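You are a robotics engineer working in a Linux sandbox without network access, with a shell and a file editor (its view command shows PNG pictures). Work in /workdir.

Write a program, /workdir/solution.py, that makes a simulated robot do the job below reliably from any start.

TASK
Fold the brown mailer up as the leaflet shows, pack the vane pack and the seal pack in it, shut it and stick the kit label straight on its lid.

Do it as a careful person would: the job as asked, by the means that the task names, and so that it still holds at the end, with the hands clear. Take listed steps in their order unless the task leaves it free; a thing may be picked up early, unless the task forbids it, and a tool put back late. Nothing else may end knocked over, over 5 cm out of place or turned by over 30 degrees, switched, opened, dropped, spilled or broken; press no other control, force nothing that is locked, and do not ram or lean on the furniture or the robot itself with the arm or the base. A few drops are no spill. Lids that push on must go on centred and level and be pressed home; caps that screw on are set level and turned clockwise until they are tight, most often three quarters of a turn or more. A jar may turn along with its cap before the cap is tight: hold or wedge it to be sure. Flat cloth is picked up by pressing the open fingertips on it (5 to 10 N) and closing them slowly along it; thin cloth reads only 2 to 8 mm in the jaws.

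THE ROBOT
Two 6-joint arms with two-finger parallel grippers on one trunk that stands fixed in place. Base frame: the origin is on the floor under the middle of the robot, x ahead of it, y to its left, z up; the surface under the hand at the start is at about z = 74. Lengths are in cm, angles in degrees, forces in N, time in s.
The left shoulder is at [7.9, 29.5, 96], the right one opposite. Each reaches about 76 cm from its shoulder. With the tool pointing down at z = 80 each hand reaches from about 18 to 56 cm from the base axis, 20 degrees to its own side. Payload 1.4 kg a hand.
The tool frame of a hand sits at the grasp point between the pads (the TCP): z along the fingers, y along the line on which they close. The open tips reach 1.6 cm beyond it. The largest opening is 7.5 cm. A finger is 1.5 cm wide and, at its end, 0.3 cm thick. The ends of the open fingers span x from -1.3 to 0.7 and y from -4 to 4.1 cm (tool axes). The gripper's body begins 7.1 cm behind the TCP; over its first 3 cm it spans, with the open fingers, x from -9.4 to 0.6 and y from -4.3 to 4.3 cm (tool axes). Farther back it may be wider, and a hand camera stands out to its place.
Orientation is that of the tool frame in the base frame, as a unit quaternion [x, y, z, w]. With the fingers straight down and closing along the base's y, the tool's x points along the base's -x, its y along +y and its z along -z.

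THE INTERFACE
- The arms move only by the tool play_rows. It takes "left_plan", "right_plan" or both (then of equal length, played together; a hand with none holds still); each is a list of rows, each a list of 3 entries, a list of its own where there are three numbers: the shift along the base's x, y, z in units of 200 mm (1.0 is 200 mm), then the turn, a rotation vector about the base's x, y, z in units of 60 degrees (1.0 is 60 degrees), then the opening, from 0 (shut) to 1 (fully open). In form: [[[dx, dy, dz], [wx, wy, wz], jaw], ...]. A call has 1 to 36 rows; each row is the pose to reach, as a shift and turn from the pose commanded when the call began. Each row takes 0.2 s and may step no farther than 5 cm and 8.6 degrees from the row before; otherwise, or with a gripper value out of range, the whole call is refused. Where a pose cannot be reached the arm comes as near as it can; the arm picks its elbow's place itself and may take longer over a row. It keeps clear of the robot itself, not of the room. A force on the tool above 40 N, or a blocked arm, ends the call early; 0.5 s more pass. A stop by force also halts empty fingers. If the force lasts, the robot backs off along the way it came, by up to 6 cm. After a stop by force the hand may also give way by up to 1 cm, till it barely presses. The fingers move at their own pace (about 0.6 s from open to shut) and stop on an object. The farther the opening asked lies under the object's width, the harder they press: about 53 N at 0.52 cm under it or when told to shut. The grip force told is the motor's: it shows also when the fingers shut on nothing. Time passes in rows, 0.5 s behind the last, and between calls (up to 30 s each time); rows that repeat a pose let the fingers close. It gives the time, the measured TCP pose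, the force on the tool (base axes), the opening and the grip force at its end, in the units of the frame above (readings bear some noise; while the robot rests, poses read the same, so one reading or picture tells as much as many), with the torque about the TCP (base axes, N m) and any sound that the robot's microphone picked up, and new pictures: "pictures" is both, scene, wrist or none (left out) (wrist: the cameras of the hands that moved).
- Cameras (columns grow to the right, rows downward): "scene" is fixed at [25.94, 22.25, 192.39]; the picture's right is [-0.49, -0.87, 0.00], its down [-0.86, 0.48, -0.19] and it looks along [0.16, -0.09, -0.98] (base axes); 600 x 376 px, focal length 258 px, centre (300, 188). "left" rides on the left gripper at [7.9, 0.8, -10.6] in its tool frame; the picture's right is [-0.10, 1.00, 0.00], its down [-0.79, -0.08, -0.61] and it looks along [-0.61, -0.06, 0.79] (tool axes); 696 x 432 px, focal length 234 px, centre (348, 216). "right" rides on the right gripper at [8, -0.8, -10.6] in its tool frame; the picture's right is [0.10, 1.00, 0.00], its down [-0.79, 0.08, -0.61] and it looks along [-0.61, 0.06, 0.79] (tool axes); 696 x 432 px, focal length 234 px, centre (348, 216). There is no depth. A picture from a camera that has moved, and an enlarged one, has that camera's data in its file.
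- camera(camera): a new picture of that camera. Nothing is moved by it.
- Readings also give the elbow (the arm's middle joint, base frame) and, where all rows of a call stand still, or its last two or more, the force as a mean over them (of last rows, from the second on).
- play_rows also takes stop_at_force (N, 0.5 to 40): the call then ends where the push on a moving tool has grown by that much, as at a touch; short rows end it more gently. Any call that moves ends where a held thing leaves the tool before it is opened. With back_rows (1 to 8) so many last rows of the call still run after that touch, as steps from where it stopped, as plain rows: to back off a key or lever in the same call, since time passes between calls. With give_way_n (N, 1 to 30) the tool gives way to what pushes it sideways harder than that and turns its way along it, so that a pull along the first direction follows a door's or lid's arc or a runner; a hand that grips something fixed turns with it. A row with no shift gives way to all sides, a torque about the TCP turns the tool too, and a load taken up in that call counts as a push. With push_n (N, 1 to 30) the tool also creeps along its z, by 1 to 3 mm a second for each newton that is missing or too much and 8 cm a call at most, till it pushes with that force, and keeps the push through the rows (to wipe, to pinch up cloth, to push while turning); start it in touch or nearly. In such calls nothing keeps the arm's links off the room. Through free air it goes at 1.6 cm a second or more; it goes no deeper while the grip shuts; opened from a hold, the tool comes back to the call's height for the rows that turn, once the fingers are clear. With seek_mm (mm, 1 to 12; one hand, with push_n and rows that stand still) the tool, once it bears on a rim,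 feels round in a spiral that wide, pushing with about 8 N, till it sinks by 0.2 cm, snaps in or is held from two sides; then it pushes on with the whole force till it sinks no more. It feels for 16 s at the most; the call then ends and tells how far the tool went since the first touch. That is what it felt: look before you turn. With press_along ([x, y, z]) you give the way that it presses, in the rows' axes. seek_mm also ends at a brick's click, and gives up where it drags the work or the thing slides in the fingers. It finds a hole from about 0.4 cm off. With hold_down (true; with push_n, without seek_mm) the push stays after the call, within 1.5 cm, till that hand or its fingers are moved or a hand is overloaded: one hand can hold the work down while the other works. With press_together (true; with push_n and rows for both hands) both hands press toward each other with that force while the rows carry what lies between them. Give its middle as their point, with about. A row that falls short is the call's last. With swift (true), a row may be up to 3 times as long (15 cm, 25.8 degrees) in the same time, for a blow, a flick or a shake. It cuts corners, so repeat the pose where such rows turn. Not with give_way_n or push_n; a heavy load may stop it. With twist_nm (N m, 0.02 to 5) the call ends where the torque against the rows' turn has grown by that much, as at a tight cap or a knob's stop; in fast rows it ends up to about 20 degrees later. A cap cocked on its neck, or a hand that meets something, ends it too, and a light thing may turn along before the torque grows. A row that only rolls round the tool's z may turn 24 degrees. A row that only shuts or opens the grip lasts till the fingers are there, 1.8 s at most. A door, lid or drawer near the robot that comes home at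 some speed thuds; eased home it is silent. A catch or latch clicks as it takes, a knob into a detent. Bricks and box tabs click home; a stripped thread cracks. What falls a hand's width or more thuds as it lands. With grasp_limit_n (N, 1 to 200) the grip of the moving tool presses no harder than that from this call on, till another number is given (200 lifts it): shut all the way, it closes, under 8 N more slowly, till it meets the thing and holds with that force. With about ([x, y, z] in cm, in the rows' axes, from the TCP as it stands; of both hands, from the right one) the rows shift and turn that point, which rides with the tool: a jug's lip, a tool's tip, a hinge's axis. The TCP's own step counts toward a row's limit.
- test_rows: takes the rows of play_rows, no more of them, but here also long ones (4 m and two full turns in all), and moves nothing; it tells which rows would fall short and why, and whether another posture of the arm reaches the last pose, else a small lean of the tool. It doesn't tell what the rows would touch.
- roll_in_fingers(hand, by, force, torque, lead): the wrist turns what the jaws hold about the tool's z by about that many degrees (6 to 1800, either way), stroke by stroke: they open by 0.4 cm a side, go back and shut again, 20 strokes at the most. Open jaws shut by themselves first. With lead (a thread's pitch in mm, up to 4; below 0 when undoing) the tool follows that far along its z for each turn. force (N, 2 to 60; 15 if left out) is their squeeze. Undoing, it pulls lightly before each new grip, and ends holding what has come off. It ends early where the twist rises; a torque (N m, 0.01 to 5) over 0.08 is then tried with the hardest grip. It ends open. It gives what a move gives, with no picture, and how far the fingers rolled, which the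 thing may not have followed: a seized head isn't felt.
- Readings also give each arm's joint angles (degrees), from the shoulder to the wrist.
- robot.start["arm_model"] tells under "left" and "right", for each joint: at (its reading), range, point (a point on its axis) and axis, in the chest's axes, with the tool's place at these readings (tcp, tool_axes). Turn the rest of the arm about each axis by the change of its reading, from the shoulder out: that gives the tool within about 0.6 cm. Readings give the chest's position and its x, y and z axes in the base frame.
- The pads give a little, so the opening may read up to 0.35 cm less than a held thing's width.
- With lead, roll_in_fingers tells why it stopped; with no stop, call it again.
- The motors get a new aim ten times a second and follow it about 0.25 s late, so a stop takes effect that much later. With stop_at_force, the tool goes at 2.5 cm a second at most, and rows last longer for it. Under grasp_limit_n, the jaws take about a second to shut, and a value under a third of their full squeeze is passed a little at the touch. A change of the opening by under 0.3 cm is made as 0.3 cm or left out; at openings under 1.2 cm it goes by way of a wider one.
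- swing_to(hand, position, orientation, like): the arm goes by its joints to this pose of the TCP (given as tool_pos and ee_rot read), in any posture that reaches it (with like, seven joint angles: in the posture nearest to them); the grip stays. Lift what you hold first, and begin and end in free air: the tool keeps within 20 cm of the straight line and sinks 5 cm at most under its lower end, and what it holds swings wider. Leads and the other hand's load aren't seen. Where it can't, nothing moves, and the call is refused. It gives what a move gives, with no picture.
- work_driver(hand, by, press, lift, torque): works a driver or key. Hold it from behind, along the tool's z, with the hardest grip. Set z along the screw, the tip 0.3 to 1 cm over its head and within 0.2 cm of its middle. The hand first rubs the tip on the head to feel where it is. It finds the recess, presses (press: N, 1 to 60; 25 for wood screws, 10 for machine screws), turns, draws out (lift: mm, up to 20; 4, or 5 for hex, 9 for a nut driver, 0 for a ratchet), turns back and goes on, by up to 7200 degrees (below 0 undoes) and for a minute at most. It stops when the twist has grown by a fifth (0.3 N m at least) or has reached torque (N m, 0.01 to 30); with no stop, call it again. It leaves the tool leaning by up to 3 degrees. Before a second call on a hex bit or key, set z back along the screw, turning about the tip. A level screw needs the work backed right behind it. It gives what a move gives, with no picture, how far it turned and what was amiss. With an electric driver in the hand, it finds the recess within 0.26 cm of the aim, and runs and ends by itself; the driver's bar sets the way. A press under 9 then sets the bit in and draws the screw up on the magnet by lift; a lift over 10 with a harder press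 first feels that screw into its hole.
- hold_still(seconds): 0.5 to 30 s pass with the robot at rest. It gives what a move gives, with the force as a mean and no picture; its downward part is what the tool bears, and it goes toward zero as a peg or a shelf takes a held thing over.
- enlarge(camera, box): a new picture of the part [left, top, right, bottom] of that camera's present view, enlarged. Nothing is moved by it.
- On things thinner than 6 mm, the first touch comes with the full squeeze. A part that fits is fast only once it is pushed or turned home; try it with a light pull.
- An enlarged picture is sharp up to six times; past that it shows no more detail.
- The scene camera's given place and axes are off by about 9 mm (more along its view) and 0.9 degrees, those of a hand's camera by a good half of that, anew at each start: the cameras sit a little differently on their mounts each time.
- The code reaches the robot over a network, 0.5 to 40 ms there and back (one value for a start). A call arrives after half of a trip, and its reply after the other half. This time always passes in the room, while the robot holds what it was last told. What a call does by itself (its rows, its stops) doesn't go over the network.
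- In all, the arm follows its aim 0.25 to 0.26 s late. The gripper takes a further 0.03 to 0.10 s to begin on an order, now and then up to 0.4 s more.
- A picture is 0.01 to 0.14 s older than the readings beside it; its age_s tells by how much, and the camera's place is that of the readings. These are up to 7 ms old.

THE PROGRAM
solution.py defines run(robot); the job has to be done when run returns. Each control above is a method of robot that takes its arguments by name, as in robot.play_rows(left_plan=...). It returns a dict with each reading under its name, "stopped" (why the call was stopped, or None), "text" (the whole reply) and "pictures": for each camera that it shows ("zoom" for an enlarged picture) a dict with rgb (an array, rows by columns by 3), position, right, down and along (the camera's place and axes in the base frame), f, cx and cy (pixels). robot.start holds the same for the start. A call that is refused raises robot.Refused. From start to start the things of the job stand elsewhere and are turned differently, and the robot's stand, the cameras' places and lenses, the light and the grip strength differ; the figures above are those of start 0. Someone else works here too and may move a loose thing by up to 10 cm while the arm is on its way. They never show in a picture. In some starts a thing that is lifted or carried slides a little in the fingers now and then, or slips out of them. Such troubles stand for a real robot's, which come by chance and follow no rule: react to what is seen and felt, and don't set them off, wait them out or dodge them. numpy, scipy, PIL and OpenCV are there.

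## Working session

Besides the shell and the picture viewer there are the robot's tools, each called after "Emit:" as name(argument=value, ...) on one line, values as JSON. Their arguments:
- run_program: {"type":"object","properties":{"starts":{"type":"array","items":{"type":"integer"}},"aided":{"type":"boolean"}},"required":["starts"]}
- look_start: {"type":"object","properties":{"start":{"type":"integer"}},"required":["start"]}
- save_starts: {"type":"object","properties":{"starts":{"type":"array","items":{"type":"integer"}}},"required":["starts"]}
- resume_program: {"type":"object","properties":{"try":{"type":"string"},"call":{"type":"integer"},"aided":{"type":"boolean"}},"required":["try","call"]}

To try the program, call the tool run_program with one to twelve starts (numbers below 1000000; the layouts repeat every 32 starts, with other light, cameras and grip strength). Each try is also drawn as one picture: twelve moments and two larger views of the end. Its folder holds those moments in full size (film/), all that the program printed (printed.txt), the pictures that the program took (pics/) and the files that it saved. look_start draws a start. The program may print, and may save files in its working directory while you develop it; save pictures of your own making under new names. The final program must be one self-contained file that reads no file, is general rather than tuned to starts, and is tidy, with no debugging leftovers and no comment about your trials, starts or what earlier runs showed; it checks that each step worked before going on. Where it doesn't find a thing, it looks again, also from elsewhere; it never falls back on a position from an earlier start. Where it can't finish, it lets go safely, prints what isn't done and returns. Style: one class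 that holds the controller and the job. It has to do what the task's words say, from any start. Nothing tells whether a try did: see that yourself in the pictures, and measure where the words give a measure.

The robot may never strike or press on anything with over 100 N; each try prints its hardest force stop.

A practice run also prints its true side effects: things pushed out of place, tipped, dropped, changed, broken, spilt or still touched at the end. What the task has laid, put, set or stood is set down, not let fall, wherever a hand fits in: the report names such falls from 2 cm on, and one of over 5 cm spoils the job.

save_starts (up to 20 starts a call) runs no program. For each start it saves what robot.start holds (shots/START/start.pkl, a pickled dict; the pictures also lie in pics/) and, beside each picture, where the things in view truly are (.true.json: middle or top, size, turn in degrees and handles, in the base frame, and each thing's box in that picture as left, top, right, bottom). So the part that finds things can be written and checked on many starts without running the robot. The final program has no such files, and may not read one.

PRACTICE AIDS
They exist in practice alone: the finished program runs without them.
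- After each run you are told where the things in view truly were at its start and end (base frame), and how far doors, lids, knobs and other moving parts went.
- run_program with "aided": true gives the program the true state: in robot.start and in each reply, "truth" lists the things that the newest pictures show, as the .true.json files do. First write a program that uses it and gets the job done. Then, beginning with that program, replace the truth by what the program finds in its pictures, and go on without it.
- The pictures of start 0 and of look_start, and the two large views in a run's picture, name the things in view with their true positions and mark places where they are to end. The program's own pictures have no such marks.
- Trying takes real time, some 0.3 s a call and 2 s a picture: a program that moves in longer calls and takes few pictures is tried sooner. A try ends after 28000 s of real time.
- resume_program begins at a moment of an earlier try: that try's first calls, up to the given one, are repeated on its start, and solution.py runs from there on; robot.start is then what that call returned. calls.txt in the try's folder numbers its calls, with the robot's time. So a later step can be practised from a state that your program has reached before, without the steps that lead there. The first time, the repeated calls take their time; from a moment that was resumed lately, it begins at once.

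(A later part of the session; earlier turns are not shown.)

```bash
cd /workdir && cat src/c_vision.py src/d_things.py
```

```text
    # ------------------------------------------------------------------ cameras

    def picture(self, camera, around=None, width=60.0):
        """A new picture; with `around`, an enlarged one that spans `width` cm about that point."""
        if camera in HANDS:
            self.wait(0.5)
        picture = self.prepared(camera, self.robot.camera(camera=camera)['pictures'][camera])
        if around is None:
            return picture
        size = np.array(picture['rgb'].shape[1::-1])
        (middle,), (depth,) = self.project(picture, [around])
        half = size / 2 * np.clip(picture['f'] * width / depth / size[1], 1 / 6, 1)
        middle = np.clip(middle, half, size - half)
        reply = self.robot.enlarge(camera=camera, box=[int(round(v)) for v in (*middle - half, *middle + half)])
        return self.prepared(camera, reply['pictures']['zoom'])

    def prepared(self, camera, picture):
        """The picture with what the fits need: its source, the hand's reading, and how brown it is."""
        colour = cv2.GaussianBlur(picture['rgb'].astype(np.float32), (0, 0), 0.8)
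        return dict(picture, camera=camera, colour=colour, light=colour.mean(2),
                    brown=colour[..., 0] - self.table_tint * colour[..., 2],
                    hand=self.read_pose(camera) if camera in HANDS else None)

    def camera_pose(self, picture):
        """The corrected place and axes (right, down, along) of the camera that took a picture."""
        place = np.array(picture['position'], float)
        axes = np.column_stack([picture['right'], picture['down'], picture['along']])
        error = self.model[picture['camera']][-6:]
        if picture['hand']:
            read_point, read_axes = picture['hand']
            point, true_axes = self.true_pose(picture['camera'], read_point, read_axes)
            place, axes = point + true_axes @ read_axes.T @ (place - read_point), true_axes @ read_axes.T @ axes
        return place + axes @ error[:3], axes @ turn(*error[3:])

    def project(self, picture, points, camera=None):
        """The pixels and depths of points."""
        place, axes = camera or self.camera_pose(picture)
        local = (np.asarray(points, float) - place) @ axes
        depth = local[..., 2]
        return local[..., :2] / np.maximum(depth, 0.5)[..., None] * picture['f'] + (picture['cx'], picture['cy']), depth

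    @staticmethod
    def sample(image, pixels):
        return map_coordinates(image, [pixels[..., 1] - 0.5, pixels[..., 0] - 0.5], order=1, mode='nearest')

    def top_view(self, picture, corner, size, scale, height=0.0):
        """The picture laid on a level plane: rows run along x and columns along y, `scale` to the cm."""
        x, y = np.meshgrid(*(corner[i] + np.arange(int(size[i] * scale)) / scale for i in (0, 1)), indexing='ij')
        pixels, depth = self.project(picture, np.stack([x, y, np.full_like(x, TABLE + height)], -1))
        pixels = np.where(depth[..., None] > 1, pixels - 0.5, -9).astype(np.float32)
        return cv2.remap(picture['colour'], pixels[..., 0], pixels[..., 1], cv2.INTER_LINEAR)

    # ------------------------------------------------------------------ the model of the mailer

    @staticmethod
    def edge_samples():
        """Points along the edges of all panels, with the edges' directions and the panels' numbers."""
        points, directions, owners = [], [], []
        for number, panel in enumerate(PANELS.values()):
            corners = np.array([(x, y, 0.0) for x, y in panel.outline])
            for start, end in zip(corners, np.roll(corners, -1, 0)):
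                length = np.linalg.norm(end - start)
                for along in np.arange(0.4, length - 0.3, 0.6):
                    points.append(start + (end - start) * along / length)
                    directions.append((end - start) / length)
                    owners.append(number)
        return np.array(points), np.array(directions), np.array(owners)

    @staticmethod
    def surface_samples():
        """Points all over the panels, with the panels' numbers."""
        grid = np.stack(np.meshgrid(np.arange(-23.2, 23.3, 1.16), np.arange(-12.4, 30.4, 1.18)), -1).reshape(-1, 2)
        samples = [(x, y, CARD / 2, number) for number, panel in enumerate(PANELS.values()) for x, y in grid
                   if cv2.pointPolygonTest(np.float32(panel.outline), (x, y), False) >= 0]
        return np.array(samples)[:, :3], np.array(samples)[:, 3].astype(int)

    def panel_frames(self):
        """For each panel the rotation and the shift that take it from the flat blank to its place."""
        frames = {}
        for name, panel in PANELS.items():
            if panel.parent is None:
                frames[name] = self.box_frame()[::-1]
                continue
            axes, shift = frames[panel.parent]
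            fold = turn(*self.model[name][0] * np.array([panel.outward[1], -panel.outward[0], 0]))
            crease = np.array([*panel.crease, CARD / 2])
            frames[name] = axes @ fold, shift + axes @ (crease - fold @ crease)
        return np.array([frame[0] for frame in frames.values()]), np.array([frame[1] for frame in frames.values()])

    @staticmethod
    def placed(frames, points, owners):
        return np.einsum('nij,nj->ni', frames[0][owners], points) + frames[1][owners]

    def faces(self):
        """The corners of both faces of each panel, in the base frame."""
        return [np.array([(x, y, z) for x, y in panel.outline]) @ axes.T + shift
                for panel, axes, shift in zip(PANELS.values(), *self.panel_frames()) for z in (0, CARD)]

    def silhouette(self, picture):
        """The part of a picture that the model covers."""
        camera = self.camera_pose(picture)
        mask = np.zeros(picture['light'].shape, np.uint8)
        for corners in self.faces():
            rim = np.concatenate([np.linspace(a, b, 8) for a, b in zip(corners, np.roll(corners, -1, 0))])
            pixels, depth = self.project(picture, rim, camera)
            if (depth > 1).sum() > 2:
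                cv2.fillPoly(mask, [np.round((pixels[depth > 1] - 0.5) * 8).astype(np.int32)], 1, shift=3)
        return mask

    def outline_matches(self, picture, reach, panels):
        """Points of the model's silhouette, each with the nearest edge from brown to not brown within `reach` cm."""
        points, directions, owners = self.edges
        frames, camera, mask = self.panel_frames(), self.camera_pose(picture), self.silhouette(picture)
        under, over, ahead = (self.project(picture, self.placed(frames, points + shift, owners), camera)
                              for shift in (0, CARD * UP, 0.05 * directions))
        normal = (ahead[0] - under[0])[:, ::-1] * (1, -1)
        normal /= np.linalg.norm(normal, axis=1, keepdims=True) + 1e-9
        middle, thick = (under[0] + over[0]) / 2, ((over[0] - under[0]) * normal).sum(1)
        probe = normal * (2.5 + np.abs(thick) / 2)[:, None]
        outward = self.sample(mask, middle - probe).astype(int) - self.sample(mask, middle + probe)
        size = np.array(mask.shape[::-1])
        keep = (outward != 0) & (under[1] > 2) & (middle > 4).all(1) & (middle < size - 4).all(1)
        keep &= np.isin(np.array(list(PANELS))[owners], list(panels))
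        upper = (thick * outward > 0)[keep, None]
        normal, depth = (normal * outward[:, None])[keep], under[1][keep]
        pixels = np.where(upper, over[0][keep], under[0][keep])
        scale = picture['f'] / depth
        steps = np.linspace(-1, 1, 41) * np.clip(reach * scale, 2.5, 60)[:, None]
        line = pixels[:, None] + steps[..., None] * normal[:, None]
        gap = normal[:, None] * np.maximum(1.5, steps[:, -1:] / 12)[..., None]
        inside, outside = self.sample(picture['brown'], line - gap), self.sample(picture['brown'], line + gap)
        light = self.sample(picture['light'], line + 2 * gap)
        drop = (inside - outside) * (outside < 0.6 * inside) * (light > 0.3 * np.median(picture['light']))
        best = (drop * (1 - 0.4 * np.linspace(-1, 1, 41) ** 2)).argmax(1)
        peak = drop[np.arange(len(best)), best]
        weight = np.maximum(drop - 0.6 * peak[:, None], 0) * (np.abs(np.arange(41) - best[:, None]) < 12) + 1e-9
        offset = (weight * steps).sum(1) / weight.sum(1)
        found = peak > 9
        return dict(points=(points[keep] + upper * CARD * UP)[found], owners=owners[keep][found],
                    seen=(pixels + offset[:, None] * normal)[found], normal=normal[found], scale=scale[found])

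    def fit(self, pictures, free, reaches=(1.5, 0.8, 0.4), panels=PANELS):
        """Adjust the parts of the model named in `free`, each with its spread, to the outlines in the pictures.

        Returns the number of matched outline points of each panel that end within 2 mm.
        """
        spread = np.concatenate([np.broadcast_to(value, self.model[name].shape) for name, value in free.items()])
        prior = np.concatenate([self.model[name] for name in free])
        cuts = np.cumsum([len(self.model[name]) for name in free])[:-1]

        def misses(change):
            self.model.update(zip(free, np.split(prior + change * spread, cuts)))
            frames = self.panel_frames()
            return np.concatenate([
                ((self.project(picture, self.placed(frames, match['points'], match['owners']))[0] - match['seen'])
                 * match['normal']).sum(1) / match['scale'] for picture, match in zip(pictures, matches)])

        change = np.zeros(len(prior))
        for reach in reaches:
            matches = [self.outline_matches(picture, reach, panels) for picture in pictures]
            miss = misses(change)
            slopes = np.column_stack([misses(change + nudge) - miss for nudge in 1e-3 * np.eye(len(prior))]) / 1e-3
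            step = np.zeros(len(prior))
            for tolerance in reach * np.array([0.6, 0.4, 0.3, 0.2, 0.2, 0.2]):
                weight = (1 + ((miss + slopes @ step) / tolerance) ** 2) ** -1.5 / (0.25 + 0.3 * reach) ** 2
                step = -np.linalg.solve(slopes.T @ (slopes * weight[:, None]) + np.eye(len(prior)),
                                        slopes.T @ (weight * miss) + change)
            change += step
            miss = misses(change)
        owners = np.concatenate([match['owners'] for match in matches])
        return dict(zip(PANELS, np.bincount(owners[np.abs(miss) < 0.2], minlength=len(PANELS))))

    def search_box(self, picture, yaws):
        """Put the model, folded as it is, where it covers the brown of a scene picture best; return the share."""
        corner, size = np.array([-10, -70]), (110, 140)
        view = self.top_view(picture, corner, size, 1)
        light = view.mean(2)
        brown = view[..., 0] - self.table_tint * view[..., 2] > 0.16 * light + 3
        votes = np.where(brown, 1, -1.0 * (light > 0.5 * np.median(light))).astype(np.float32)
        camera, (x, y, _) = self.camera_pose(picture)[0], self.model['box']
        results = []
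        for yaw in yaws:
            self.model['box'] = np.array([x, y, yaw])
            mask = np.zeros((73, 73), np.uint8)
            for corners in self.faces():
                shadow = camera + (corners - camera) * (camera[2] - TABLE) / (camera[2] - corners[:, 2:])
                cv2.fillPoly(mask, [np.round((shadow[:, 1::-1] - (y, x) + 36) * 8).astype(np.int32)], 1, shift=3)
            template = 2.0 * mask - cv2.dilate(mask, np.ones((5, 5), np.uint8))
            scores = cv2.matchTemplate(np.pad(votes, 36), template.astype(np.float32), cv2.TM_CCORR)
            best = np.unravel_index(scores.argmax(), scores.shape)
            results.append((scores.max() / np.abs(template).sum(), *(corner + best), yaw))
        share, *box = max(results)
        self.model['box'] = np.array(box, float)
        return share

    def find_blank(self):
        """Find the flat blank in a scene picture, and return that picture."""
        picture = self.picture('scene')
        view = self.top_view(picture, (24, -50), (44, 110), 1).reshape(-1, 3)
        view = view[view.mean(1) > np.median(view.mean(1))]
        self.table_tint = float(np.median(view[:, 0] / view[:, 2]))
        self.model['box'] = np.array([40.0, 0, 0])
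        if self.search_box(self.prepared('scene', picture), range(-180, 180, 4)) < 0.45:
            raise RuntimeError('the blank is not in view')
        picture = self.picture('scene', self.box_frame()[0] + self.box_frame()[1] @ (0, 7, 0), 62)
        self.fit([picture], {'box': (3, 3, 5)}, (2.5, 1.2, 0.6))
        return picture

    def calibrate(self):
        """Estimate the errors of both arms and all cameras from pictures of the blank."""
        arm = np.r_[1, 1.5, 2, 4, 2, 2, [0.7] * 3, [0.4] * 3, [0.4] * 3]
        free = {'box': 3, 'scene': np.r_[0.6, 0.6, 1.0, [0.6] * 3], 'left': arm, 'right': arm}
        pictures = [self.find_blank()]
        middle = self.box_frame()[0] + self.box_frame()[1] @ (0, 5, 0)
        x, y = np.clip(middle[:2], (34, -6), (40, 6))
        for ahead, aside, height, roll, lean in ((-6, 17, 24, -25, (0, 0)), (-3, 13, 14, -85, (0, 0)),
                                                 (0, 12, 13, 0, (0, 40)), (4, 13, 13, -20, (-30, 10)),
                                                 (-2, 13, 14, 45, (0, 0)), (0, 22, 13, -60, (10, -15))):
            self.travel(**{hand: self.pose((x + ahead, y + side * aside, TABLE + height),
                                           tool_axes(side * roll, (lean[0], side * lean[1])), 1.0)
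                           for hand, side in SIDE.items()})
            pictures += [self.picture(hand) for hand in HANDS]
            if len(pictures) == 3:
                self.fit(pictures, free, (5, 4, 3, 2, 1, 0.5))
        return self.fit(pictures, free, (2, 1.2, 0.8, 0.5, 0.3))


    # ------------------------------------------------------------------ the other things

    def find_rectangle(self, picture, around, span, size, shade):
        """The (x, y, yaw) of the rectangle whose four edges show best in a `shade` of the picture, and how well.

        `size` is its length, width and height over the table; `span` is the side of the square searched.
        """
        middle, yaws = np.array(around[:2], float), np.arange(0, 180, 5)
        for scale, side in ((2.5, span + size[0]), (10, 1.3 * size[0] + 2)):
            corner = middle - side / 2
            view = shade(self.top_view(picture, corner, (side, side), scale, size[2]))
            view = cv2.morphologyEx(view, cv2.MORPH_CLOSE, np.ones((2 * int(0.25 * scale) + 3,) * 2, np.uint8))
            view = cv2.GaussianBlur(view, (0, 0), max(0.8, 0.12 * scale))
            slopes = np.stack(np.gradient(view), -1) * scale
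            slopes /= np.hypot(np.linalg.norm(slopes, axis=2, keepdims=True), 0.25)
            half = int(0.7 * size[0] * scale)
            results = []
            for yaw in yaws:
                edges = []
                for quarter in range(4):
                    normal, along = polar(yaw + 90 * quarter), polar(yaw + 90 * quarter + 90)
                    ends = [half + scale * (normal * size[quarter % 2] / 2 + along * end * size[1 - quarter % 2])
                            for end in (-0.42, 0.42)]
                    line = np.zeros((2 * half + 1,) * 2, np.uint8)
                    cv2.line(line, *(np.round(end[::-1] * 16).astype(int) for end in ends), 255, 1, cv2.LINE_AA, 4)
                    inward = -slopes @ normal - 0.5 * np.abs(slopes @ along)
                    edges.append(cv2.filter2D(inward, -1, line / line.sum()))
                scores = (np.min(edges, 0) + np.mean(edges, 0)) / 2
                best = np.unravel_index(scores.argmax(), scores.shape)
                results.append((scores.max(), *(corner + np.array(best) / scale), yaw))
            score, x, y, yaw = max(results)
            middle, yaws = np.array([x, y]), yaw + np.arange(-5, 5.1, 0.5)
        return np.array([x, y, yaw]), score

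    @staticmethod
    def whiteness(view):
        return np.log(view[..., 0] + 20)

    @staticmethod
    def blueness(view):
        return np.clip((view[..., 2] - view[..., 0]) / 150, 0.1, None)

    def spot(self, name, picture, around, span):
        """Note where a pack or the label lies, if it shows in the picture; return whether it does."""
        shade = self.blueness if name == 'vane pack' else self.whiteness
        place, score = self.find_rectangle(picture, around, span, PACKS.get(name, LABEL), shade)
        if score < 0.5:
            return False
        if name == 'label':
            view = self.top_view(picture, place[:2] - 11, (22, 22), 1, LABEL[2]).mean(2)
            dark = np.argwhere(view < 0.4 * np.percentile(view, 90)) - 11
            if len(dark) < 30:
                return False
            place[2] = wrap(place[2] + 180 * (dark.mean(0) @ polar(place[2]) < 0))
        self.things[name] = place
        self.map_room()
        return True

    def find(self, name):
        """Find a pack or the label: from above, and if need be with a hand's camera from several places."""
        hand = 'right' if name == 'label' else 'left'
        side = SIDE[hand]
        middle = np.array([44, 31 * side, TABLE])
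        if self.spot(name, self.picture('scene', middle, 66), middle, 56):
            return
        for x, y, roll in ((27, 22, 20), (29, 46, -20), (40, 28, 0), (30, 34, 60)):
            self.travel(**{hand: self.pose((x, y * side, TABLE + 24), tool_axes(roll * side), 1.0)})
            if any(self.spot(name, picture, middle, 56)
                   for picture in (self.picture(hand), self.picture('scene', middle, 66))):
                return
        raise RuntimeError(f'the {name} is not to be seen')

    def find_backdrop(self):
        """Mark what stands along the back of the table: all that lies behind the first edge seen there."""
        picture = self.picture('scene')
        masked = dict(picture, colour=self.silhouette(picture).astype(np.float32))
        view, known = (self.top_view(source, ROOM_CORNER, ROOM_SIZE, 1) for source in (picture, masked))
        edges = np.linalg.norm(np.gradient(view, axis=0), axis=2) > 0.07 * np.median(view)
        cells = np.moveaxis(np.indices(ROOM_SIZE[:2]), 0, -1) + ROOM_CORNER[:2]
        edges &= (distance_transform_edt(known < 0.5) > 2.5) & (cells[..., 0] > 56)
        for name, place in self.things.items():
            middle = place[:2] + polar(place[2], 3.3 * (name == 'label'))
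            edges &= np.linalg.norm(cells - middle, axis=2) > (7 if name in PACKS else 13)
        edges = cv2.morphologyEx(edges.astype(np.uint8), cv2.MORPH_OPEN, np.ones((1, 3), np.uint8))
        self.backdrop = (np.cumsum(edges, 0) > 0) & (np.abs(cells[..., 1]) < 45)
        self.map_room()

    def map_room(self):
        """Work out, for each cubic centimetre over the table, how far it is from all but the mailer."""
        cells = np.moveaxis(np.indices(ROOM_SIZE), 0, -1) + (*ROOM_CORNER[:2], 0)
        x, z = cells[..., 0], cells[..., 2]
        taken = self.backdrop[..., None] | ((x <= 7) & (z <= 25)) | ((x <= 18) & (z >= 6) & (z <= 17))
        for name, place in self.things.items():
            local = (cells - (*place[:2], 0)) @ turn(z=place[2])
            blocks = [(0, PACKS[name])] if name in PACKS else [(0, LABEL), (3.3, FEEDER)]
            for ahead, size in blocks:
                taken |= (np.abs(local - (ahead, 0, 0)) <= np.array(size) * (0.5, 0.5, 1) + 0.3).all(-1)
        self.room = distance_transform_edt(~taken) - distance_transform_edt(taken)

    def room_at(self, points):
        return map_coordinates(self.room, np.moveaxis(points - ROOM_CORNER, -1, 0), order=1, mode='nearest')

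    def survey(self):
        """Find all things on the table."""
        self.park()
        self.calibrate()
        self.park()
        for name in (*PACKS, 'label'):
            self.find(name)
        self.find_backdrop()
```

```bash
cd /workdir && cat src/e_slide.py src/f_packs.py src/harness.py mk.py ed.py o.sh dev/chk.py; ls runs | tail -5; ls runs/$(ls runs | tail -1)
```

```text
    # ------------------------------------------------------------------ sliding the mailer

    def is_flat(self, name):
        return all(self.model[part][0] < 5 for part in lineage(name))

    def look(self, *hands):
        """Fit the box's place and the angles of its loose panels anew; return how far the box was off."""
        before = self.model['box'].copy()
        pictures = [self.picture('scene', self.box_frame()[0], 66)] + [self.picture(hand) for hand in hands]
        self.matched = self.fit(pictures, dict(self.spread, box=(2, 2, 5)), (2.5, 1.5, 1.0, 0.5, 0.3))
        return np.linalg.norm((self.model['box'] - before) * (1, 1, 0.2))

    def card_points(self):
        """Points all over the mailer as it stands."""
        return self.placed(self.panel_frames(), *self.surface)

    def card_room(self, boxes):
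        """How far the mailer would be from other things at each of an array of places (x, y, yaw)."""
        local = self.in_box(self.placed(self.panel_frames(), self.edges[0][::3], self.edges[2][::3]))
        flat = (boxes[..., 0] + 1j * boxes[..., 1])[..., None] + \
            np.exp(1j * np.radians(boxes[..., 2:])) * (local[:, 0] + 1j * local[:, 1])
        return self.room_at(np.stack([flat.real, flat.imag, np.broadcast_to(local[:, 2] + TABLE, flat.shape)], -1)).min(-1)

    def next_stop(self, goal):
        """The end of the next straight slide on the best way for the mailer to a goal."""
        pitch, middle = np.array([2, 2, 7.5]), np.array([8, 16, 0])
        cells = np.moveaxis(np.indices((17, 33, 48)), 0, -1)
        boxes = goal + (cells - middle) * pitch
        remote = np.maximum(np.abs(boxes[..., :2] - (39, 0)) - (5, 9), 0).sum(-1)
        toll = 1 + 6 * np.maximum(2.5 - self.card_room(boxes), 0) ** 2 + (remote / 5) ** 2
        to_go = np.full(toll.shape, np.inf)
        to_go[tuple(middle)] = 0
        cross = np.abs(np.indices((3, 3, 3)) - 1).sum(0) <= 1
        for _ in range(90):
            to_go = np.minimum(to_go, toll + minimum_filter(to_go, footprint=cross, mode='wrap'))
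        moves = boxes - self.model['box']
        moves[..., 2] = wrap(moves[..., 2])
        near = np.abs(moves[..., 2]) <= 55
        start = (self.model['box'] - goal) / pitch + middle
        line = start + np.linspace(0.1, 1, 12)[:, None, None] * moves[near] / pitch
        effort = map_coordinates(toll, np.moveaxis(line, -1, 0), order=1, mode='grid-wrap').mean(0)
        return self.model['box'] + moves[near][(to_go[near] + (effort - 0.6) * np.abs(moves[near] / pitch).sum(1)).argmin()]

    def press_poses(self, hand, box):
        """For spots on the flat card, the easiest way to press there while the box goes to a place.

        Each is (ease, the pose now, the pose at the end).
        """
        origin, axes = self.box_frame()
        spots = [(x * way, y) for x, y in PRESS_SPOTS for way in (-1, 1)]
        options = []
        for spot in spots:
            tip, ways = origin + axes @ (*spot, CARD), []
            home = heading(self.mount[hand] - tip)
            for roll, aside, lean in ((0, -25, 20), (0, -10, 34), (-35, -10, 34), (0, -60, 25), (-35, 30, 25), (35, 30, 25)):
                first = self.pose(tip, tool_axes(roll * SIDE[hand], polar(home + aside * SIDE[hand], lean)))
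                last = self.pose(self.tip_of(self.carried(first, box)), first.axes)
                ease = min(self.ease(hand, first), self.ease(hand, last), 2 - 0.01 * len(ways))
                ways.append((ease, first, last))
            options.append(max(ways, key=lambda way: way[0]))
        return options

    def press_pair(self, box):
        """The best two poses, left and right, in which to slide the mailer to a place, and their ease."""
        options = [[(ease, first, [self.balls(hand, pose) for pose in (first, last)])
                    for ease, first, last in self.press_poses(hand, box)] for hand in HANDS]
        pairs = []
        for left_ease, left, left_balls in options[0]:
            for right_ease, right, right_balls in options[1]:
                ease = min(left_ease, right_ease, *(self.gap(*balls) - 1 for balls in zip(left_balls, right_balls)))
                merit = (ease + 3 * min(ease - 0.8, 0) + 0.2 * min(np.linalg.norm(left.point - right.point), 29)
                         - 0.1 * np.linalg.norm((left.point + right.point) / 2 - self.box_frame()[0]))
                pairs.append((merit, dict(left=left, right=right), ease))
        return max(pairs, key=lambda pair: pair[0])[1:]

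    def slide(self, goal):
        """Press a fingertip of each hand on the mailer and slide it straight to a place, or part of the way."""
        for share in (1, 0.65, 0.35):
            box = self.model['box'] + share * (goal - self.model['box'])
            firsts, ease = self.press_pair(box)
            if ease > 0.5:
                break
        self.travel(**{hand: self.shifted(first, 2 * UP) for hand, first in firsts.items()})
        stops, paths = np.linspace(self.model['box'], box, 9), {}
        for hand, first in firsts.items():
            tips = np.array([self.tip_of(self.carried(first, stop)) for stop in stops])
            ways = np.gradient(tips, axis=0)
            ways /= np.maximum(np.linalg.norm(ways, axis=1, keepdims=True), 0.1)
            paths[hand] = [self.pose(tip, first.axes, force=5.5 * way - 6 * UP) for tip, way in zip(tips, ways)]
        self.move(step=0.6, **{hand: first._replace(force=-6 * UP) for hand, first in firsts.items()})
        self.move(step=1.2, dwell=1, **paths)
        self.move(step=1.2, **{hand: [path[-1]._replace(force=-3 * UP), self.shifted(path[-1], 2 * UP)]
                               for hand, path in paths.items()})
        self.model['box'] = box

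    def on_panel(self, name, point):
        """Where a point of the flat blank is now, and the axes of its panel."""
        axes, shift = (frames[list(PANELS).index(name)] for frames in self.panel_frames())
        return shift + axes @ point, axes

    def carry(self, goal):
        """Pinch the upright front wall, or else the flap, and take the mailer to a place, or as far as the hand gets."""
        start, stops = self.model['box'], []
        while len(stops) < 12 and np.linalg.norm(wrap(goal - self.model['box'])) > 1:
            stop = self.next_stop(goal)
            stops += list(np.linspace(self.model['box'], stop, 4)[1:])
            self.model['box'] = stop
        self.model['box'] = start
        name, spots, way = ('front', (-3, 3), -1) if self.model['front'][0] > 70 else ('flap', (0,), 1)
        options = []
        for hand, x, roll, lean in product(HANDS, spots, (0, 180), (0, -25, 25)):
            tip, axes = self.on_panel(name, (x, 27.2 if way > 0 else -9.8, CARD / 2))
            grip = self.pose(tip, axes @ turn(z=lean) @ turn(x=90 * way) @ turn(z=roll), 0.7)
            over = self.shifted(grip, -4.5 * grip.axes[:, 2])
            path = [self.shifted(self.carried(grip, stop), 0.7 * UP)._replace(jaw=0.0) for stop in stops]
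            eases = np.minimum.accumulate([self.ease(hand, pose) for pose in [over, grip] + path])
            count = (eases[2:] > 1).sum()
            options.append((count + 0.1 * min(eases[count + 1], 5), hand, over, grip, path[:count]))
        _, hand, over, grip, path = max(options, key=lambda option: option[0])
        if not path:
            raise RuntimeError('the mailer is out of reach')
        self.travel(**{hand: over, OTHER[hand]: self.home(OTHER[hand])})
        self.move(**{hand: [grip, grip._replace(jaw=0.0)]}, dwell=4)
        self.move(step=1.5, dwell=2, **{hand: [self.shifted(self.goal[hand], 0.7 * UP)] + path + [self.shifted(path[-1], -0.7 * UP)]})
        self.model['box'] = stops[len(path) - 1]
        self.move(dwell=2, **{hand: self.goal[hand]._replace(jaw=0.7)})
        self.withdraw(hand, 4.5)
        self.park(hand)

    def slide_to(self, goal):
        """Bring the mailer to a place (x, y, yaw), clear of the other things."""
        for _ in range(10):
            miss = goal - self.model['box']
            if np.linalg.norm(miss[:2]) < 1.2 and abs(wrap(miss[2])) < 4:
                return
            if self.is_flat('back'):
                self.slide(self.next_stop(goal))
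            else:
                self.carry(goal)
            self.look()
        raise RuntimeError('the mailer does not follow the fingers')

    def rehearse(self, moves):
        """The (hand, pose) pairs that a function would lead the hands through, without moving them."""
        state, self.rehearsal = deepcopy((self.goal, self.model, self.spread)), []
        moves()
        poses, self.rehearsal = self.rehearsal, None
        self.goal, self.model, self.spread = state
        return poses

    def best_place(self, moves, usual):
        """The place near the usual one where the mailer has room and some moves can be made; None if it is there."""
        poses = self.rehearse(moves)

        def ease_at(box, least):
            ease = self.card_room(box) - 0.5
            for index, (hand, pose) in enumerate(poses):
                if ease <= least:
                    poses.insert(0, poses.pop(max(index - 1, 0)))
                    break
                ease = min(ease, self.ease(hand, self.carried(pose, box)))
            return ease

        here = self.model['box']
        if abs(wrap(here[2] - usual[2])) < 35 and ease_at(here, 1) > 1:
            return None
        shifts = np.stack(np.meshgrid(range(-8, 9, 2), range(-10, 25, 2), range(-30, 31, 6)), -1).reshape(-1, 3)
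        best, best_ease = usual, -9
        for shift in shifts[np.linalg.norm(shifts * (1, 0.8, 0.4), axis=1).argsort()]:
            ease = ease_at(usual + shift, best_ease + 0.2)
            if ease > best_ease + 0.2:
                best, best_ease = usual + shift, ease
            if best_ease > 2.2:
                break
        print('place', best, best_ease)
        return best if best_ease > ease_at(here, -9) + 0.5 else None

    def arrange(self, moves, usual):
        """Slide the mailer to where some moves can be made."""
        place = self.best_place(moves, np.array(usual, float))
        if place is not None:
            self.slide_to(place)

    def creased(self, name, angle, spread=8.0):
        """Note the angle at which a panel has been left, and how far it may be off."""
        self.model[name][0], self.spread[name] = angle, spread

    # ------------------------------------------------------------------ the packs

    def pack_pose(self, place, lean, height=0.0):
        """The left hand's pose, open across the width of a pack that lies at (x, y, yaw)."""
        return self.pose((*place[:2], TABLE + height + 0.5), turn(z=place[2]) @ tool_axes(0, lean), 1.0)

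    def pull_nearer(self, name):
        """Draw a pack toward the left arm with a fingertip on its top."""
        tip = np.array([*self.things[name][:2], TABLE + PACKS[name][2]])
        home = heading(self.mount['left'] - tip)
        axes, pull = tool_axes(home + 180, polar(home, 38)), np.r_[polar(home, 8), 0]
        self.travel(left=self.pose(tip + 2 * UP, axes))
        self.move(step=0.7, left=[self.pose(tip + shift, axes, force=-6 * UP) for shift in (0, pull)]
                  + [self.pose(tip + pull + 3 * UP, axes)])
        self.things[name][:2] += pull[:2]

    def pick_pack(self, name, leans):
        """Grip a pack with one of the leans, the easiest; return that lean."""
        for _ in range(5):
            place = self.things.pop(name)
            self.map_room()
            grips = [(place + (0, 0, flip), lean) for lean in leans for flip in (0, 180)]
            eases = [min(self.margin('left', self.pack_pose(*grip, height)) for height in (0, 7)) for grip in grips]
            place, lean = grips[np.argmax(np.minimum(eases, 12))]
            self.things[name] = place
            if max(eases) < 2:
                self.pull_nearer(name)
                self.park('left')
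                self.find(name)
                continue
            self.travel(left=self.pack_pose(place, lean, 7))
            self.trim('left')
            if not self.spot(name, self.picture('left'), place, 24):
                self.park('left')
                self.find(name)
                continue
            miss = self.things[name] - place
            miss[2] = wrap(miss[2], 180)
            if np.linalg.norm(miss * (1, 1, 0.2)) > 3:
                continue
            grip = self.pack_pose(place + miss, lean)
            self.move(step=1.5, left=[self.shifted(grip, 3 * UP), grip])
            self.move(dwell=4, left=grip._replace(jaw=0.0))
            if abs(self.opening('left') - PACKS[name][1]) < 0.6:
                return lean
            self.move(dwell=2, left=grip)
            self.move(left=self.shifted(grip, 7 * UP))
        raise RuntimeError(f'the {name} cannot be gripped')

    def set_pack_down(self, name, pose, over):
        """Carry the gripped pack to some height over a pose, set it straight down and let go."""
        pose = pose._replace(jaw=0.0)
        self.move(step=2, left=self.shifted(self.goal['left'], 4 * UP))
        self.travel(4.0, left=self.shifted(pose, over * UP))
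        self.move(step=1.5, left=self.shifted(pose, 2 * UP))
        self.move(step=0.6, left=self.shifted(pose, -0.1 * UP))
        loose = pose._replace(jaw=(PACKS[name][1] + 1.2) / JAW_SPAN)
        self.move(dwell=3, left=loose)
        self.move(step=2, left=self.shifted(loose, (over + 2) * UP))

    def clear_packs(self):
        """Put the packs aside, so that the blank has room to be turned."""
        for name in sorted(PACKS, key=lambda name: -self.things[name][1]):
            if self.things[name][1] > 50:
                continue
            lean = self.pick_pack(name, [(along, across) for across in (0, -8, 8) for along in (0, -15, 15, -30, 30)])
            del self.things[name]
            self.map_room()
            places = [np.array([x, 54.0, 0]) for x in range(28, 46, 2)]
            place = max(places, key=lambda place: min(self.room_at(np.array([[*place[:2], TABLE]]))[0], 7.5))
            self.things[name] = place
            self.set_pack_down(name, self.pack_pose(place, lean), 4)
            self.map_room()

    def pack(self, name, x):
        """Lay a pack on the bottom of the mailer, lengthwise from front to back; the hand leans away from the lid."""
        lean = self.pick_pack(name, [(-27, 0)])
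        del self.things[name]
        self.map_room()
        origin, axes = self.box_frame()
        self.set_pack_down(name, self.pack_pose((*(origin + axes @ (x, -0.3, 0))[:2], self.model['box'][2] + 90), lean, CARD), 9)

# ---- development harness
import sys,pickle,base64,traceback,time
from PIL import Image
np.set_printoptions(precision=2,suppress=True,linewidth=200)
class Proxy:
    def __init__(s,r):
        s._r=r; s.start=r.start; s.Refused=r.Refused; s.n=0; s.truth={}; s.log=[]; s.note(r.start)
    def note(s,r):
        for l in r['text'].split('\n'):
            if not l.startswith(('clock','left_','right_','chest','left joints allow','right joints allow','taken','truth','stops so far')) and 'it has an f' not in l and l.strip(): print('   >>',l[:300])
        if r.get('truth'):
            s.seen=[t['name'].replace('brown mailer ','') for t in r['truth']]
            s.truth.update(zip(s.seen,r['truth']))
    def __getattr__(s,k):
        f=getattr(s._r,k)
        def g(**a):
            r=f(**a); s.n+=1; s.note(r); return r
        return g
TN={'front':'front wall','back':'back wall','lid':'lid','flap':'tuck flap'}
for _s in HANDS:
    TN.update({_s+' front ear':_s+' front ear',_s+' back ear':_s+' back ear',_s+' wing':_s+' lid wing',_s+' outer':_s+' outer wall',_s+' top':_s+' wall top',_s+' inner':_s+' inner wall'})
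def short(n): return n if ' ' not in n else ''.join(w[0] for w in n.split())
def angles(j,names=None):
    r=j.robot
    if not r.truth: return ''
    t=r.truth['brown mailer']
    return ' '.join(f"{short(n)}={r.truth[TN[n]]['now']:.0f}"+('' if TN[n] in r.seen else '?') for n in (names or TN) if TN[n] in r.truth and (names or abs(r.truth[TN[n]]['now'])>1 and not(j.spread.get(n,9)<.5 and abs(r.truth[TN[n]]['now']-90)<7)))+f" box {t['centre'][:2]} {t['yaw']} tilt {t['tilt']}"
def show(j,tag='',hands=(),cam='scene',names=None):
    if cam: j.robot.camera(camera=cam)
    print(f"{j.readings['clock']:.0f} #{j.robot.n} {tag}",angles(j,names),*[f"{h[0]} {j.in_box(j.fingertip(h))} want {j.in_box(j.goal[h].point+1.6*j.goal[h].axes[:,2])} F {np.array(j.readings[h+'_contact_force'])@j.box_frame()[1]} w {j.opening(h)}" for h in hands])
def overlay(j,pic,name):
    o=pic['rgb'].copy()
    for c in j.faces()[1::2]:
        rim=np.concatenate([np.linspace(a,b,8) for a,b in zip(c,np.roll(c,-1,0))]); u,d=j.project(pic,rim)
        if (d>1).sum()>1: cv2.polylines(o,[np.round((u[d>1]-.5)*8).astype(np.int32)],True,(255,0,0),1,cv2.LINE_AA,3)
    Image.fromarray(o).save(name)
def checkpoint(j,name):
    j.readings=j.robot.hold_still(seconds=0.5)
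    st={k:v for k,v in j.__dict__.items() if k not in('robot','readings','edges','room','surface') and not callable(v)}
    for k in('goal',): st[k]={h:tuple(p) for h,p in st[k].items()}
    pickle.dump((st,j.robot.n,j.robot.truth),open(f'ck_{name}.pkl','wb')); print(f'CHECKPOINT {name} call {j.robot.n} clock {j.readings["clock"]}')
def run(robot):
    sys.stdout=open('out.txt','w',buffering=1); t0=time.time()
    p=Proxy(robot); j=MailerJob(p); j.note=lambda t,*h,**k: j.rehearsal is None and show(j,t,h,**k)
    if STATE:
        st,p.n,tr=pickle.loads(base64.b64decode(STATE)); p.truth=tr|p.truth; p.seen=[]; j.__dict__.update(st); j.goal={h:Pose(*v) for h,v in j.goal.items()}; j.map_room()
    try: experiment(j)
    except Exception: e=sys.exc_info(); print('EXC',repr(e[1])[:200],[(f.name,f.lineno) for f in traceback.extract_tb(e[2])][1:])
    print('real',round(time.time()-t0),'cpu',round(time.process_time()))
def draw_balls(j,name,pic,hands=HANDS):
    o=cv2.resize(pic['rgb'],None,fx=1.5,fy=1.5,interpolation=cv2.INTER_CUBIC)
    for h in hands:
        c,r=j.balls(h,Pose(*j.true_pose(h,*j.read_pose(h)),j.opening(h)/7.5,None)); u,d=j.project(pic,c)
        for a,b,e in zip(u,d,r):
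            if b>3: cv2.circle(o,(int(a[0]*1.5),int(a[1]*1.5)),int(1.5*e*pic['f']/b),(255,0,0),1,cv2.LINE_AA)
    Image.fromarray(o).save(name)
def view_pose(j,hand,eye,target):
    eye,target=(j.box_frame()[0]+j.box_frame()[1]@v for v in(eye,target))
    al=(target-eye)/np.linalg.norm(target-eye); s=SIDE[hand]
    C=np.column_stack([(-.1*s,1,0),(-.79,-.08*s,-.61),(-.61,-.06*s,.79)]); u,_,v=np.linalg.svd(C); C=u@v
    r=np.cross(al,UP+(1e-3,0,0)); r/=np.linalg.norm(r); card=KDTree(j.card_points()); o=[]
    for a in range(0,360,15):
        R=turn(*a*al)@np.column_stack([r,np.cross(al,r),al])@C.T
        p=Pose(eye-R@(7.9,.8*s,-10.6),R,1.0,np.zeros(3)); c,rr=j.balls(hand,p)
        o.append((min(j.ease(hand,p,card),(c[:,2]-rr).min()-TABLE,j.gap((c,rr),j.balls(OTHER[hand],j.goal[OTHER[hand]]))-4,5)-.002*abs(wrap(a)),a,p))
    e,a,p=max(o,key=lambda t:t[0]); print('view ease',round(e,1),'spin',a); return p
import sys,glob,base64,pickle
s=''.join(open(f).read() for f in sorted(glob.glob('src/[a-y]_*.py')))
open('dev/job.py','w').write(s)
if len(sys.argv)==1: s+=open('src/z_run.py').read()
else:
    st=''
    if len(sys.argv)>2:
        f=glob.glob(f'runs/{int(sys.argv[2]):03d}_*/ck_{sys.argv[3]}.pkl')[0]; b=open(f,'rb').read(); st=base64.b64encode(b).decode(); print('resume',f.split('/')[1],'call',pickle.loads(b)[1])
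    s+=open('src/harness.py').read()+open('dev/stages.py').read()+f'STATE={st!r}\n'+open('dev/'+sys.argv[1]+'.py').read()
compile(s,'s','exec'); open('solution.py','w').write(s)
import glob
def rep(old,new):
    fs=[f for f in glob.glob('/workdir/src/*.py') if old in open(f).read()]
    assert len(fs)==1 and open(fs[0]).read().count(old)==1,(old[:60],fs)
    s=open(fs[0]).read(); open(fs[0],'w').write(s.replace(old,new))
def put(text):
    """replace (or append to file given by last use) methods by name"""
    import re
    for m in re.finditer(r'(?ms)^((?:    @staticmethod\n)?    def (\w+)\(.*?)(?=^    @staticmethod|^    def |\Z)',text):
        body,name=m.group(1).rstrip()+'\n',m.group(2)
        for f in sorted(glob.glob('/workdir/src/[a-y]_*.py')):
            s=open(f).read(); k=re.search(r'(?ms)^(?:    @staticmethod\n)?    def '+name+r'\(.*?\n(?=\n    @staticmethod|\n    def |\n+    # ---|\n*\Z)',s)
            if k: open(f,'w').write(s[:k.start()]+body+s[k.end():]); break
        else:
            f=put.file; s=open(f).read().rstrip()+'\n\n'+body; open(f,'w').write(s); print('added',name,'to',f)
put.file='/workdir/src/g_fold.py'
def drop(*names):
    import re
    for name in names:
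        for f in sorted(glob.glob('/workdir/src/[a-y]_*.py')):
            s=open(f).read(); k=re.search(r'(?ms)^(?:    @staticmethod\n)?    def '+name+r'\(.*?\n(?=\n    @staticmethod|\n    def |\n+    # ---|\n*\Z)',s)
            if k: open(f,'w').write(s[:k.start()].rstrip('\n')+'\n'+s[k.end():]); break
        else: print('no',name)
#!/bin/bash
# usage: o.sh [width] [tail lines] [names to drop]; prints the newest run's out.txt
f=$(ls -d runs/*/ | tail -1); echo $f; sed -E "s/ (${3:-zzz})=[-0-9?]+//g; s/ tilt 0//; s/  +/ /g; s/\[ /[/g; s/; the commanded pose is now the measured one//" $f/out.txt | cut -c1-${1:-200} | tail -${2:-45}
import sys,pickle,glob; sys.path.insert(0,'/workdir/dev')
from off import *
from job import *
np.set_printoptions(precision=2,suppress=True,linewidth=200)
def load(run,name,start=5):
    j=job(start); st=pickle.load(open(glob.glob(f'/workdir/runs/{run:03d}_*/ck_{name}.pkl')[0],'rb'))[0]
    j.__dict__.update(st); j.goal={h:Pose(*v) for h,v in j.goal.items()}; j.map_room(); j.note=lambda *a,**k:None
    return j
def setup(j,box=None,**ang):
    if box is not None: j.model['box']=np.array(box,float)
    for k,v in ang.items():
        for n in PANELS:
            if n==k.replace('_',' ') or n.endswith(' '+k.replace('_',' ')): j.model[n]=np.array([float(v)])
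def dense(j,names):
    pts=[];fr=j.panel_frames()
    for i,(n,p) in enumerate(PANELS.items()):
        if n in names:
            o=np.array(p.outline,np.float32); g=np.stack(np.meshgrid(np.arange(-24,24,.5),np.arange(-14,31,.5)),-1).reshape(-1,2)
            g=[(x,y,.15) for x,y in g if cv2.pointPolygonTest(o,(float(x),float(y)),False)>=0]
            pts.append(np.array(g)@fr[0][i].T+fr[1][i])
    return np.concatenate(pts)
def check(j,f,obst=(),verbose=True):
    seq=j.rehearse(f); cur={}; out=[]
    P=dense(j,obst) if obst else None
    for h,p in seq:
        cur[h]=Pose(*j.forward(h,j.posture(h,p)+j.model[h][:6])[:2],p.jaw,p.force); g=j.gap(*[j.balls(k,cur[k]) for k in HANDS]) if len(cur)==2 else 99
        c,r=j.balls(h,p); o=j.gap((c,r),(P,np.zeros(len(P)))) if obst else 99
        out.append((j.margin(h,p),g,(j.room_at(c)-r).min(),o,(c[6:,2]-r[6:]).min()-TABLE))
        if verbose: print(h[0],j.in_box(j.tip_of(p)),'margin gap room card table',np.array(out[-1]),j.posture(h,p).round())
    return np.min(out,0)
BN=['f1','f2','f3','g1','g2','g3','body','fin','cam','mount','wrist','motor','fa1','fa2','fa3']
def worst(j,f,obst=()):
    seq=j.rehearse(f); cur={}; W={}
    P=dense(j,obst) if obst else None
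    def put(k,v,h,p,b=''):
        if k not in W or v<W[k][0]: W[k]=(v,f"{h[0]}{j.in_box(j.tip_of(p)).round().astype(int)}{b}")
    for h,p in seq:
        cur[h]=Pose(*j.forward(h,j.posture(h,p)+j.model[h][:6])[:2],p.jaw,p.force)
        if len(cur)==2:
            A,B=[j.balls(k,cur[k]) for k in HANDS]; G=np.linalg.norm(A[0][:,None]-B[0],axis=2)-A[1][:,None]-B[1]; i,k=np.unravel_index(G.argmin(),G.shape); put('gap',G.min(),h,p,BN[i]+'/'+BN[k])
        c,r=j.balls(h,p); put('margin',j.margin(h,p),h,p); v=j.room_at(c)-r; put('room',v.min(),h,p,BN[v.argmin()])
        if obst: v=KDTree(P).query(c)[0]-r; put('card_'+h[0],v.min(),h,p,BN[v.argmin()])
        v=c[6:,2]-r[6:]-TABLE; put('table',v.min(),h,p,BN[6+v.argmin()])
    return ' | '.join(f'{k} {v:.1f} {s}' for k,(v,s) in W.items())
def hand_pts(jaw=0):
    P=[]
    for d in np.arange(0,8.8,.7):
        for x in np.arange(0.7,-0.76-0.95*d,-.7):
            for s in(-1,1): P.append((x,s*(jaw*3.75+.3+.21*d),1.6-d))
    for d in (8.7,10.2,11.7):
        for x in np.linspace(-9.4,.6,11):
            for y in np.linspace(-4.6,4.6,9): P.append((x,y,1.6-d))
    for d in (13,15,17):
        for x in np.linspace(-8,-.8,6):
            for y in (-3.5,0,3.5): P.append((x,y,1.6-d))
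    return np.array(P)
HP=hand_pts()
def clear(j,h,p,tree):
    c,r=j.balls(h,p); Q=p.point+(HP if p.jaw==0 else hand_pts(p.jaw))@p.axes.T
    return min(tree.query(Q)[0].min(),(tree.query(c[8:])[0]-r[8:]).min()), min(Q[Q.shape[0]//3:,2].min()-TABLE,(c[8:,2]-r[8:]).min()-TABLE)
087_start5
088_start5
089_start5
090_start5
091_start5
calls.txt
ck_shut.pkl
ck_wings.pkl
film
film.png
out.txt
pics
printed.txt
solution.py
```

```bash
cd /workdir && ./o.sh 220 30; tail -30 runs/091_start5/printed.txt | cut -c1-300; cat dev/x20.py; ls runs/091_start5/pics | tail -20
```

```text
runs/091_start5/
844 #459 60 lid=13 flap=104? lw=32 rw=-1 box [41.0, 11.0] -88.0 tilt 1 l [-11.47 5.39 11.59] want [-11.28 5.48 12. ] F [-3.79 4.69 -0.8 ] w 5.5
846 #461 105 lid=5 flap=104 lw=116 rw=-1? box [41.1, 10.9] -88.0 l [-7.3 4.43 11.8 ] want [-8.07 4.67 12. ] F [-2.83 2.97 -0.7 ] w 5.52
848 #463 150 lid=-1 flap=104 lw=144 rw=-1? box [41.2, 10.9] -89.0 l [-5.01 4.71 11.79] want [-5.23 5.22 12. ] F [-2.67 1.26 -0.1 ] w 3.23
852 #466 flat lid=1 flap=104 lw=172 rw=-1? box [41.2, 10.9] -89.0 l [-5.18 5.54 11.78] want [-5.14 5.75 12. ] F [-0.53 -1.29 1.1 ] w 0.77
859 #471 left wing flap=104? lw=99 rw=-1 box [41.2, 10.9] -89.0 l [-12.18 3.74 11.74] want [-12.13 4. 12. ] F [1.37 -1.43 1. ] w 5.59
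place [37. -6. -96.] 2.8364865565807795
898 #488 60 lid=13 flap=104? lw=99 rw=27 box [36.9, -5.7] -96.0 tilt 1 r [11.43 5.81 12.06] want [11.28 5.48 12. ] F [4.65 3.11 -0.8 ] w 5.52
900 #490 105 lid=6 flap=104 lw=99? rw=115 box [36.9, -5.7] -95.0 r [7.59 4.72 12.13] want [8.07 4.67 12. ] F [4.76 4.13 -2.4 ] w 5.54
901 #492 150 lid=-2 flap=104 lw=99? rw=144 box [37.0, -5.7] -95.0 r [4.97 4.9 12.18] want [5.23 5.22 12. ] F [2.27 -4.22 3.1 ] w 3.26
906 #495 flat lid=2 flap=104 lw=99? rw=172 box [36.9, -5.7] -95.0 r [5.15 5.61 12.12] want [5.14 5.75 12. ] F [2.15 -1.62 2.2 ] w 0.73
912 #500 right wing flap=104? lw=99 rw=99 box [36.9, -5.7] -95.0 r [12.07 4.14 12.1 ] want [12.13 4. 12. ] F [-0.55 -0.65 0.9 ] w 5.5
918 #504 == wings flap=104 lw=99? rw=99 box [36.9, -5.7] -95.0
model [36.78 -5.74 -95.15] {'flap': 103, 'lid': 0, 'lw': 99, 'rw': 97}
CHECKPOINT wings call 505 clock 919.1
932 #511 42 lid=28 flap=115 lw=99 rw=99 box [37.1, -5.7] -95.0 l [-2.49 0.27 14.62] want [-2.5 0.22 14.59] F [0.18 2.43 3.4 ] w 3.78
938 #516 free lid=29 flap=115 lw=99 rw=101 box [38.0, -5.6] -88.0 l [-2.59 0.58 14.55] want [-2.5 0.22 14.59] F [-0.05 1.7 3.7 ] w 3.76
941 #518 60 lid=62 flap=115 lw=99 rw=99 box [37.9, -5.6] -88.0 l [-2.39 -2.8 10.12] want [-2.5 -2.94 10.16] F [2.28 3.72 1.6 ] w 3.85
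942 #520 72 lid=74 flap=110 lw=99 rw=99 box [37.9, -5.6] -88.0 l [-2.42 -3.52 8.2 ] want [-2.5 -3.71 8.19] F [2.87 3.77 2.2 ] w 4.18
945 #522 86 lid=92 flap=103 lw=99 rw=99 box [37.4, -5.4] -86.0 l [-2.68 -5.82 6.56] want [-2.5 -5.87 7.27] F [-0.8 -0.07 5. ] w 7.0
946 #524 90 lid=92 flap=103 lw=99 rw=99 box [37.4, -5.4] -86.0 l [-2.75 -5.83 6.52] want [-2.5 -5.9 6.8] F [-1.39 -3.54 10.2 ] w 6.97
966 #526 90 lid=92 flap=103 lw=99 rw=99 box [37.4, -5.4] -86.0 l [-2.74 -5.81 6.52] want [-2.5 -5.9 6.8] F [-0.67 -3.68 10.1 ] w 6.97
968 #528 off lid=65 flap=104 lw=99 rw=99 box [37.4, -5.4] -86.0 l [-6.74 -6.27 13.47] want [-6.5 -5.9 13.73] F [-0.09 -0.11 -4.8 ] w 7.0
974 #530 == shut lid=65 flap=104 lw=99? rw=99 box [37.4, -5.4] -86.0
model [36.78 -5.74 -95.15] {'flap': 103, 'lid': 0, 'lw': 99, 'rw': 97}
CHECKPOINT shut call 531 clock 975.3
real 223 cpu 5
def experiment(j):
    j.creased('flap',104,4); chain(j,'shut')
561_scene.json
561_scene.png
568_scene.json
568_scene.png
573_scene.json
573_scene.png
575_scene.json
575_scene.png
577_scene.json
577_scene.png
579_scene.json
579_scene.png
581_scene.json
581_scene.png
583_scene.json
583_scene.png
585_scene.json
585_scene.png
587_scene.json
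587_scene.png
```

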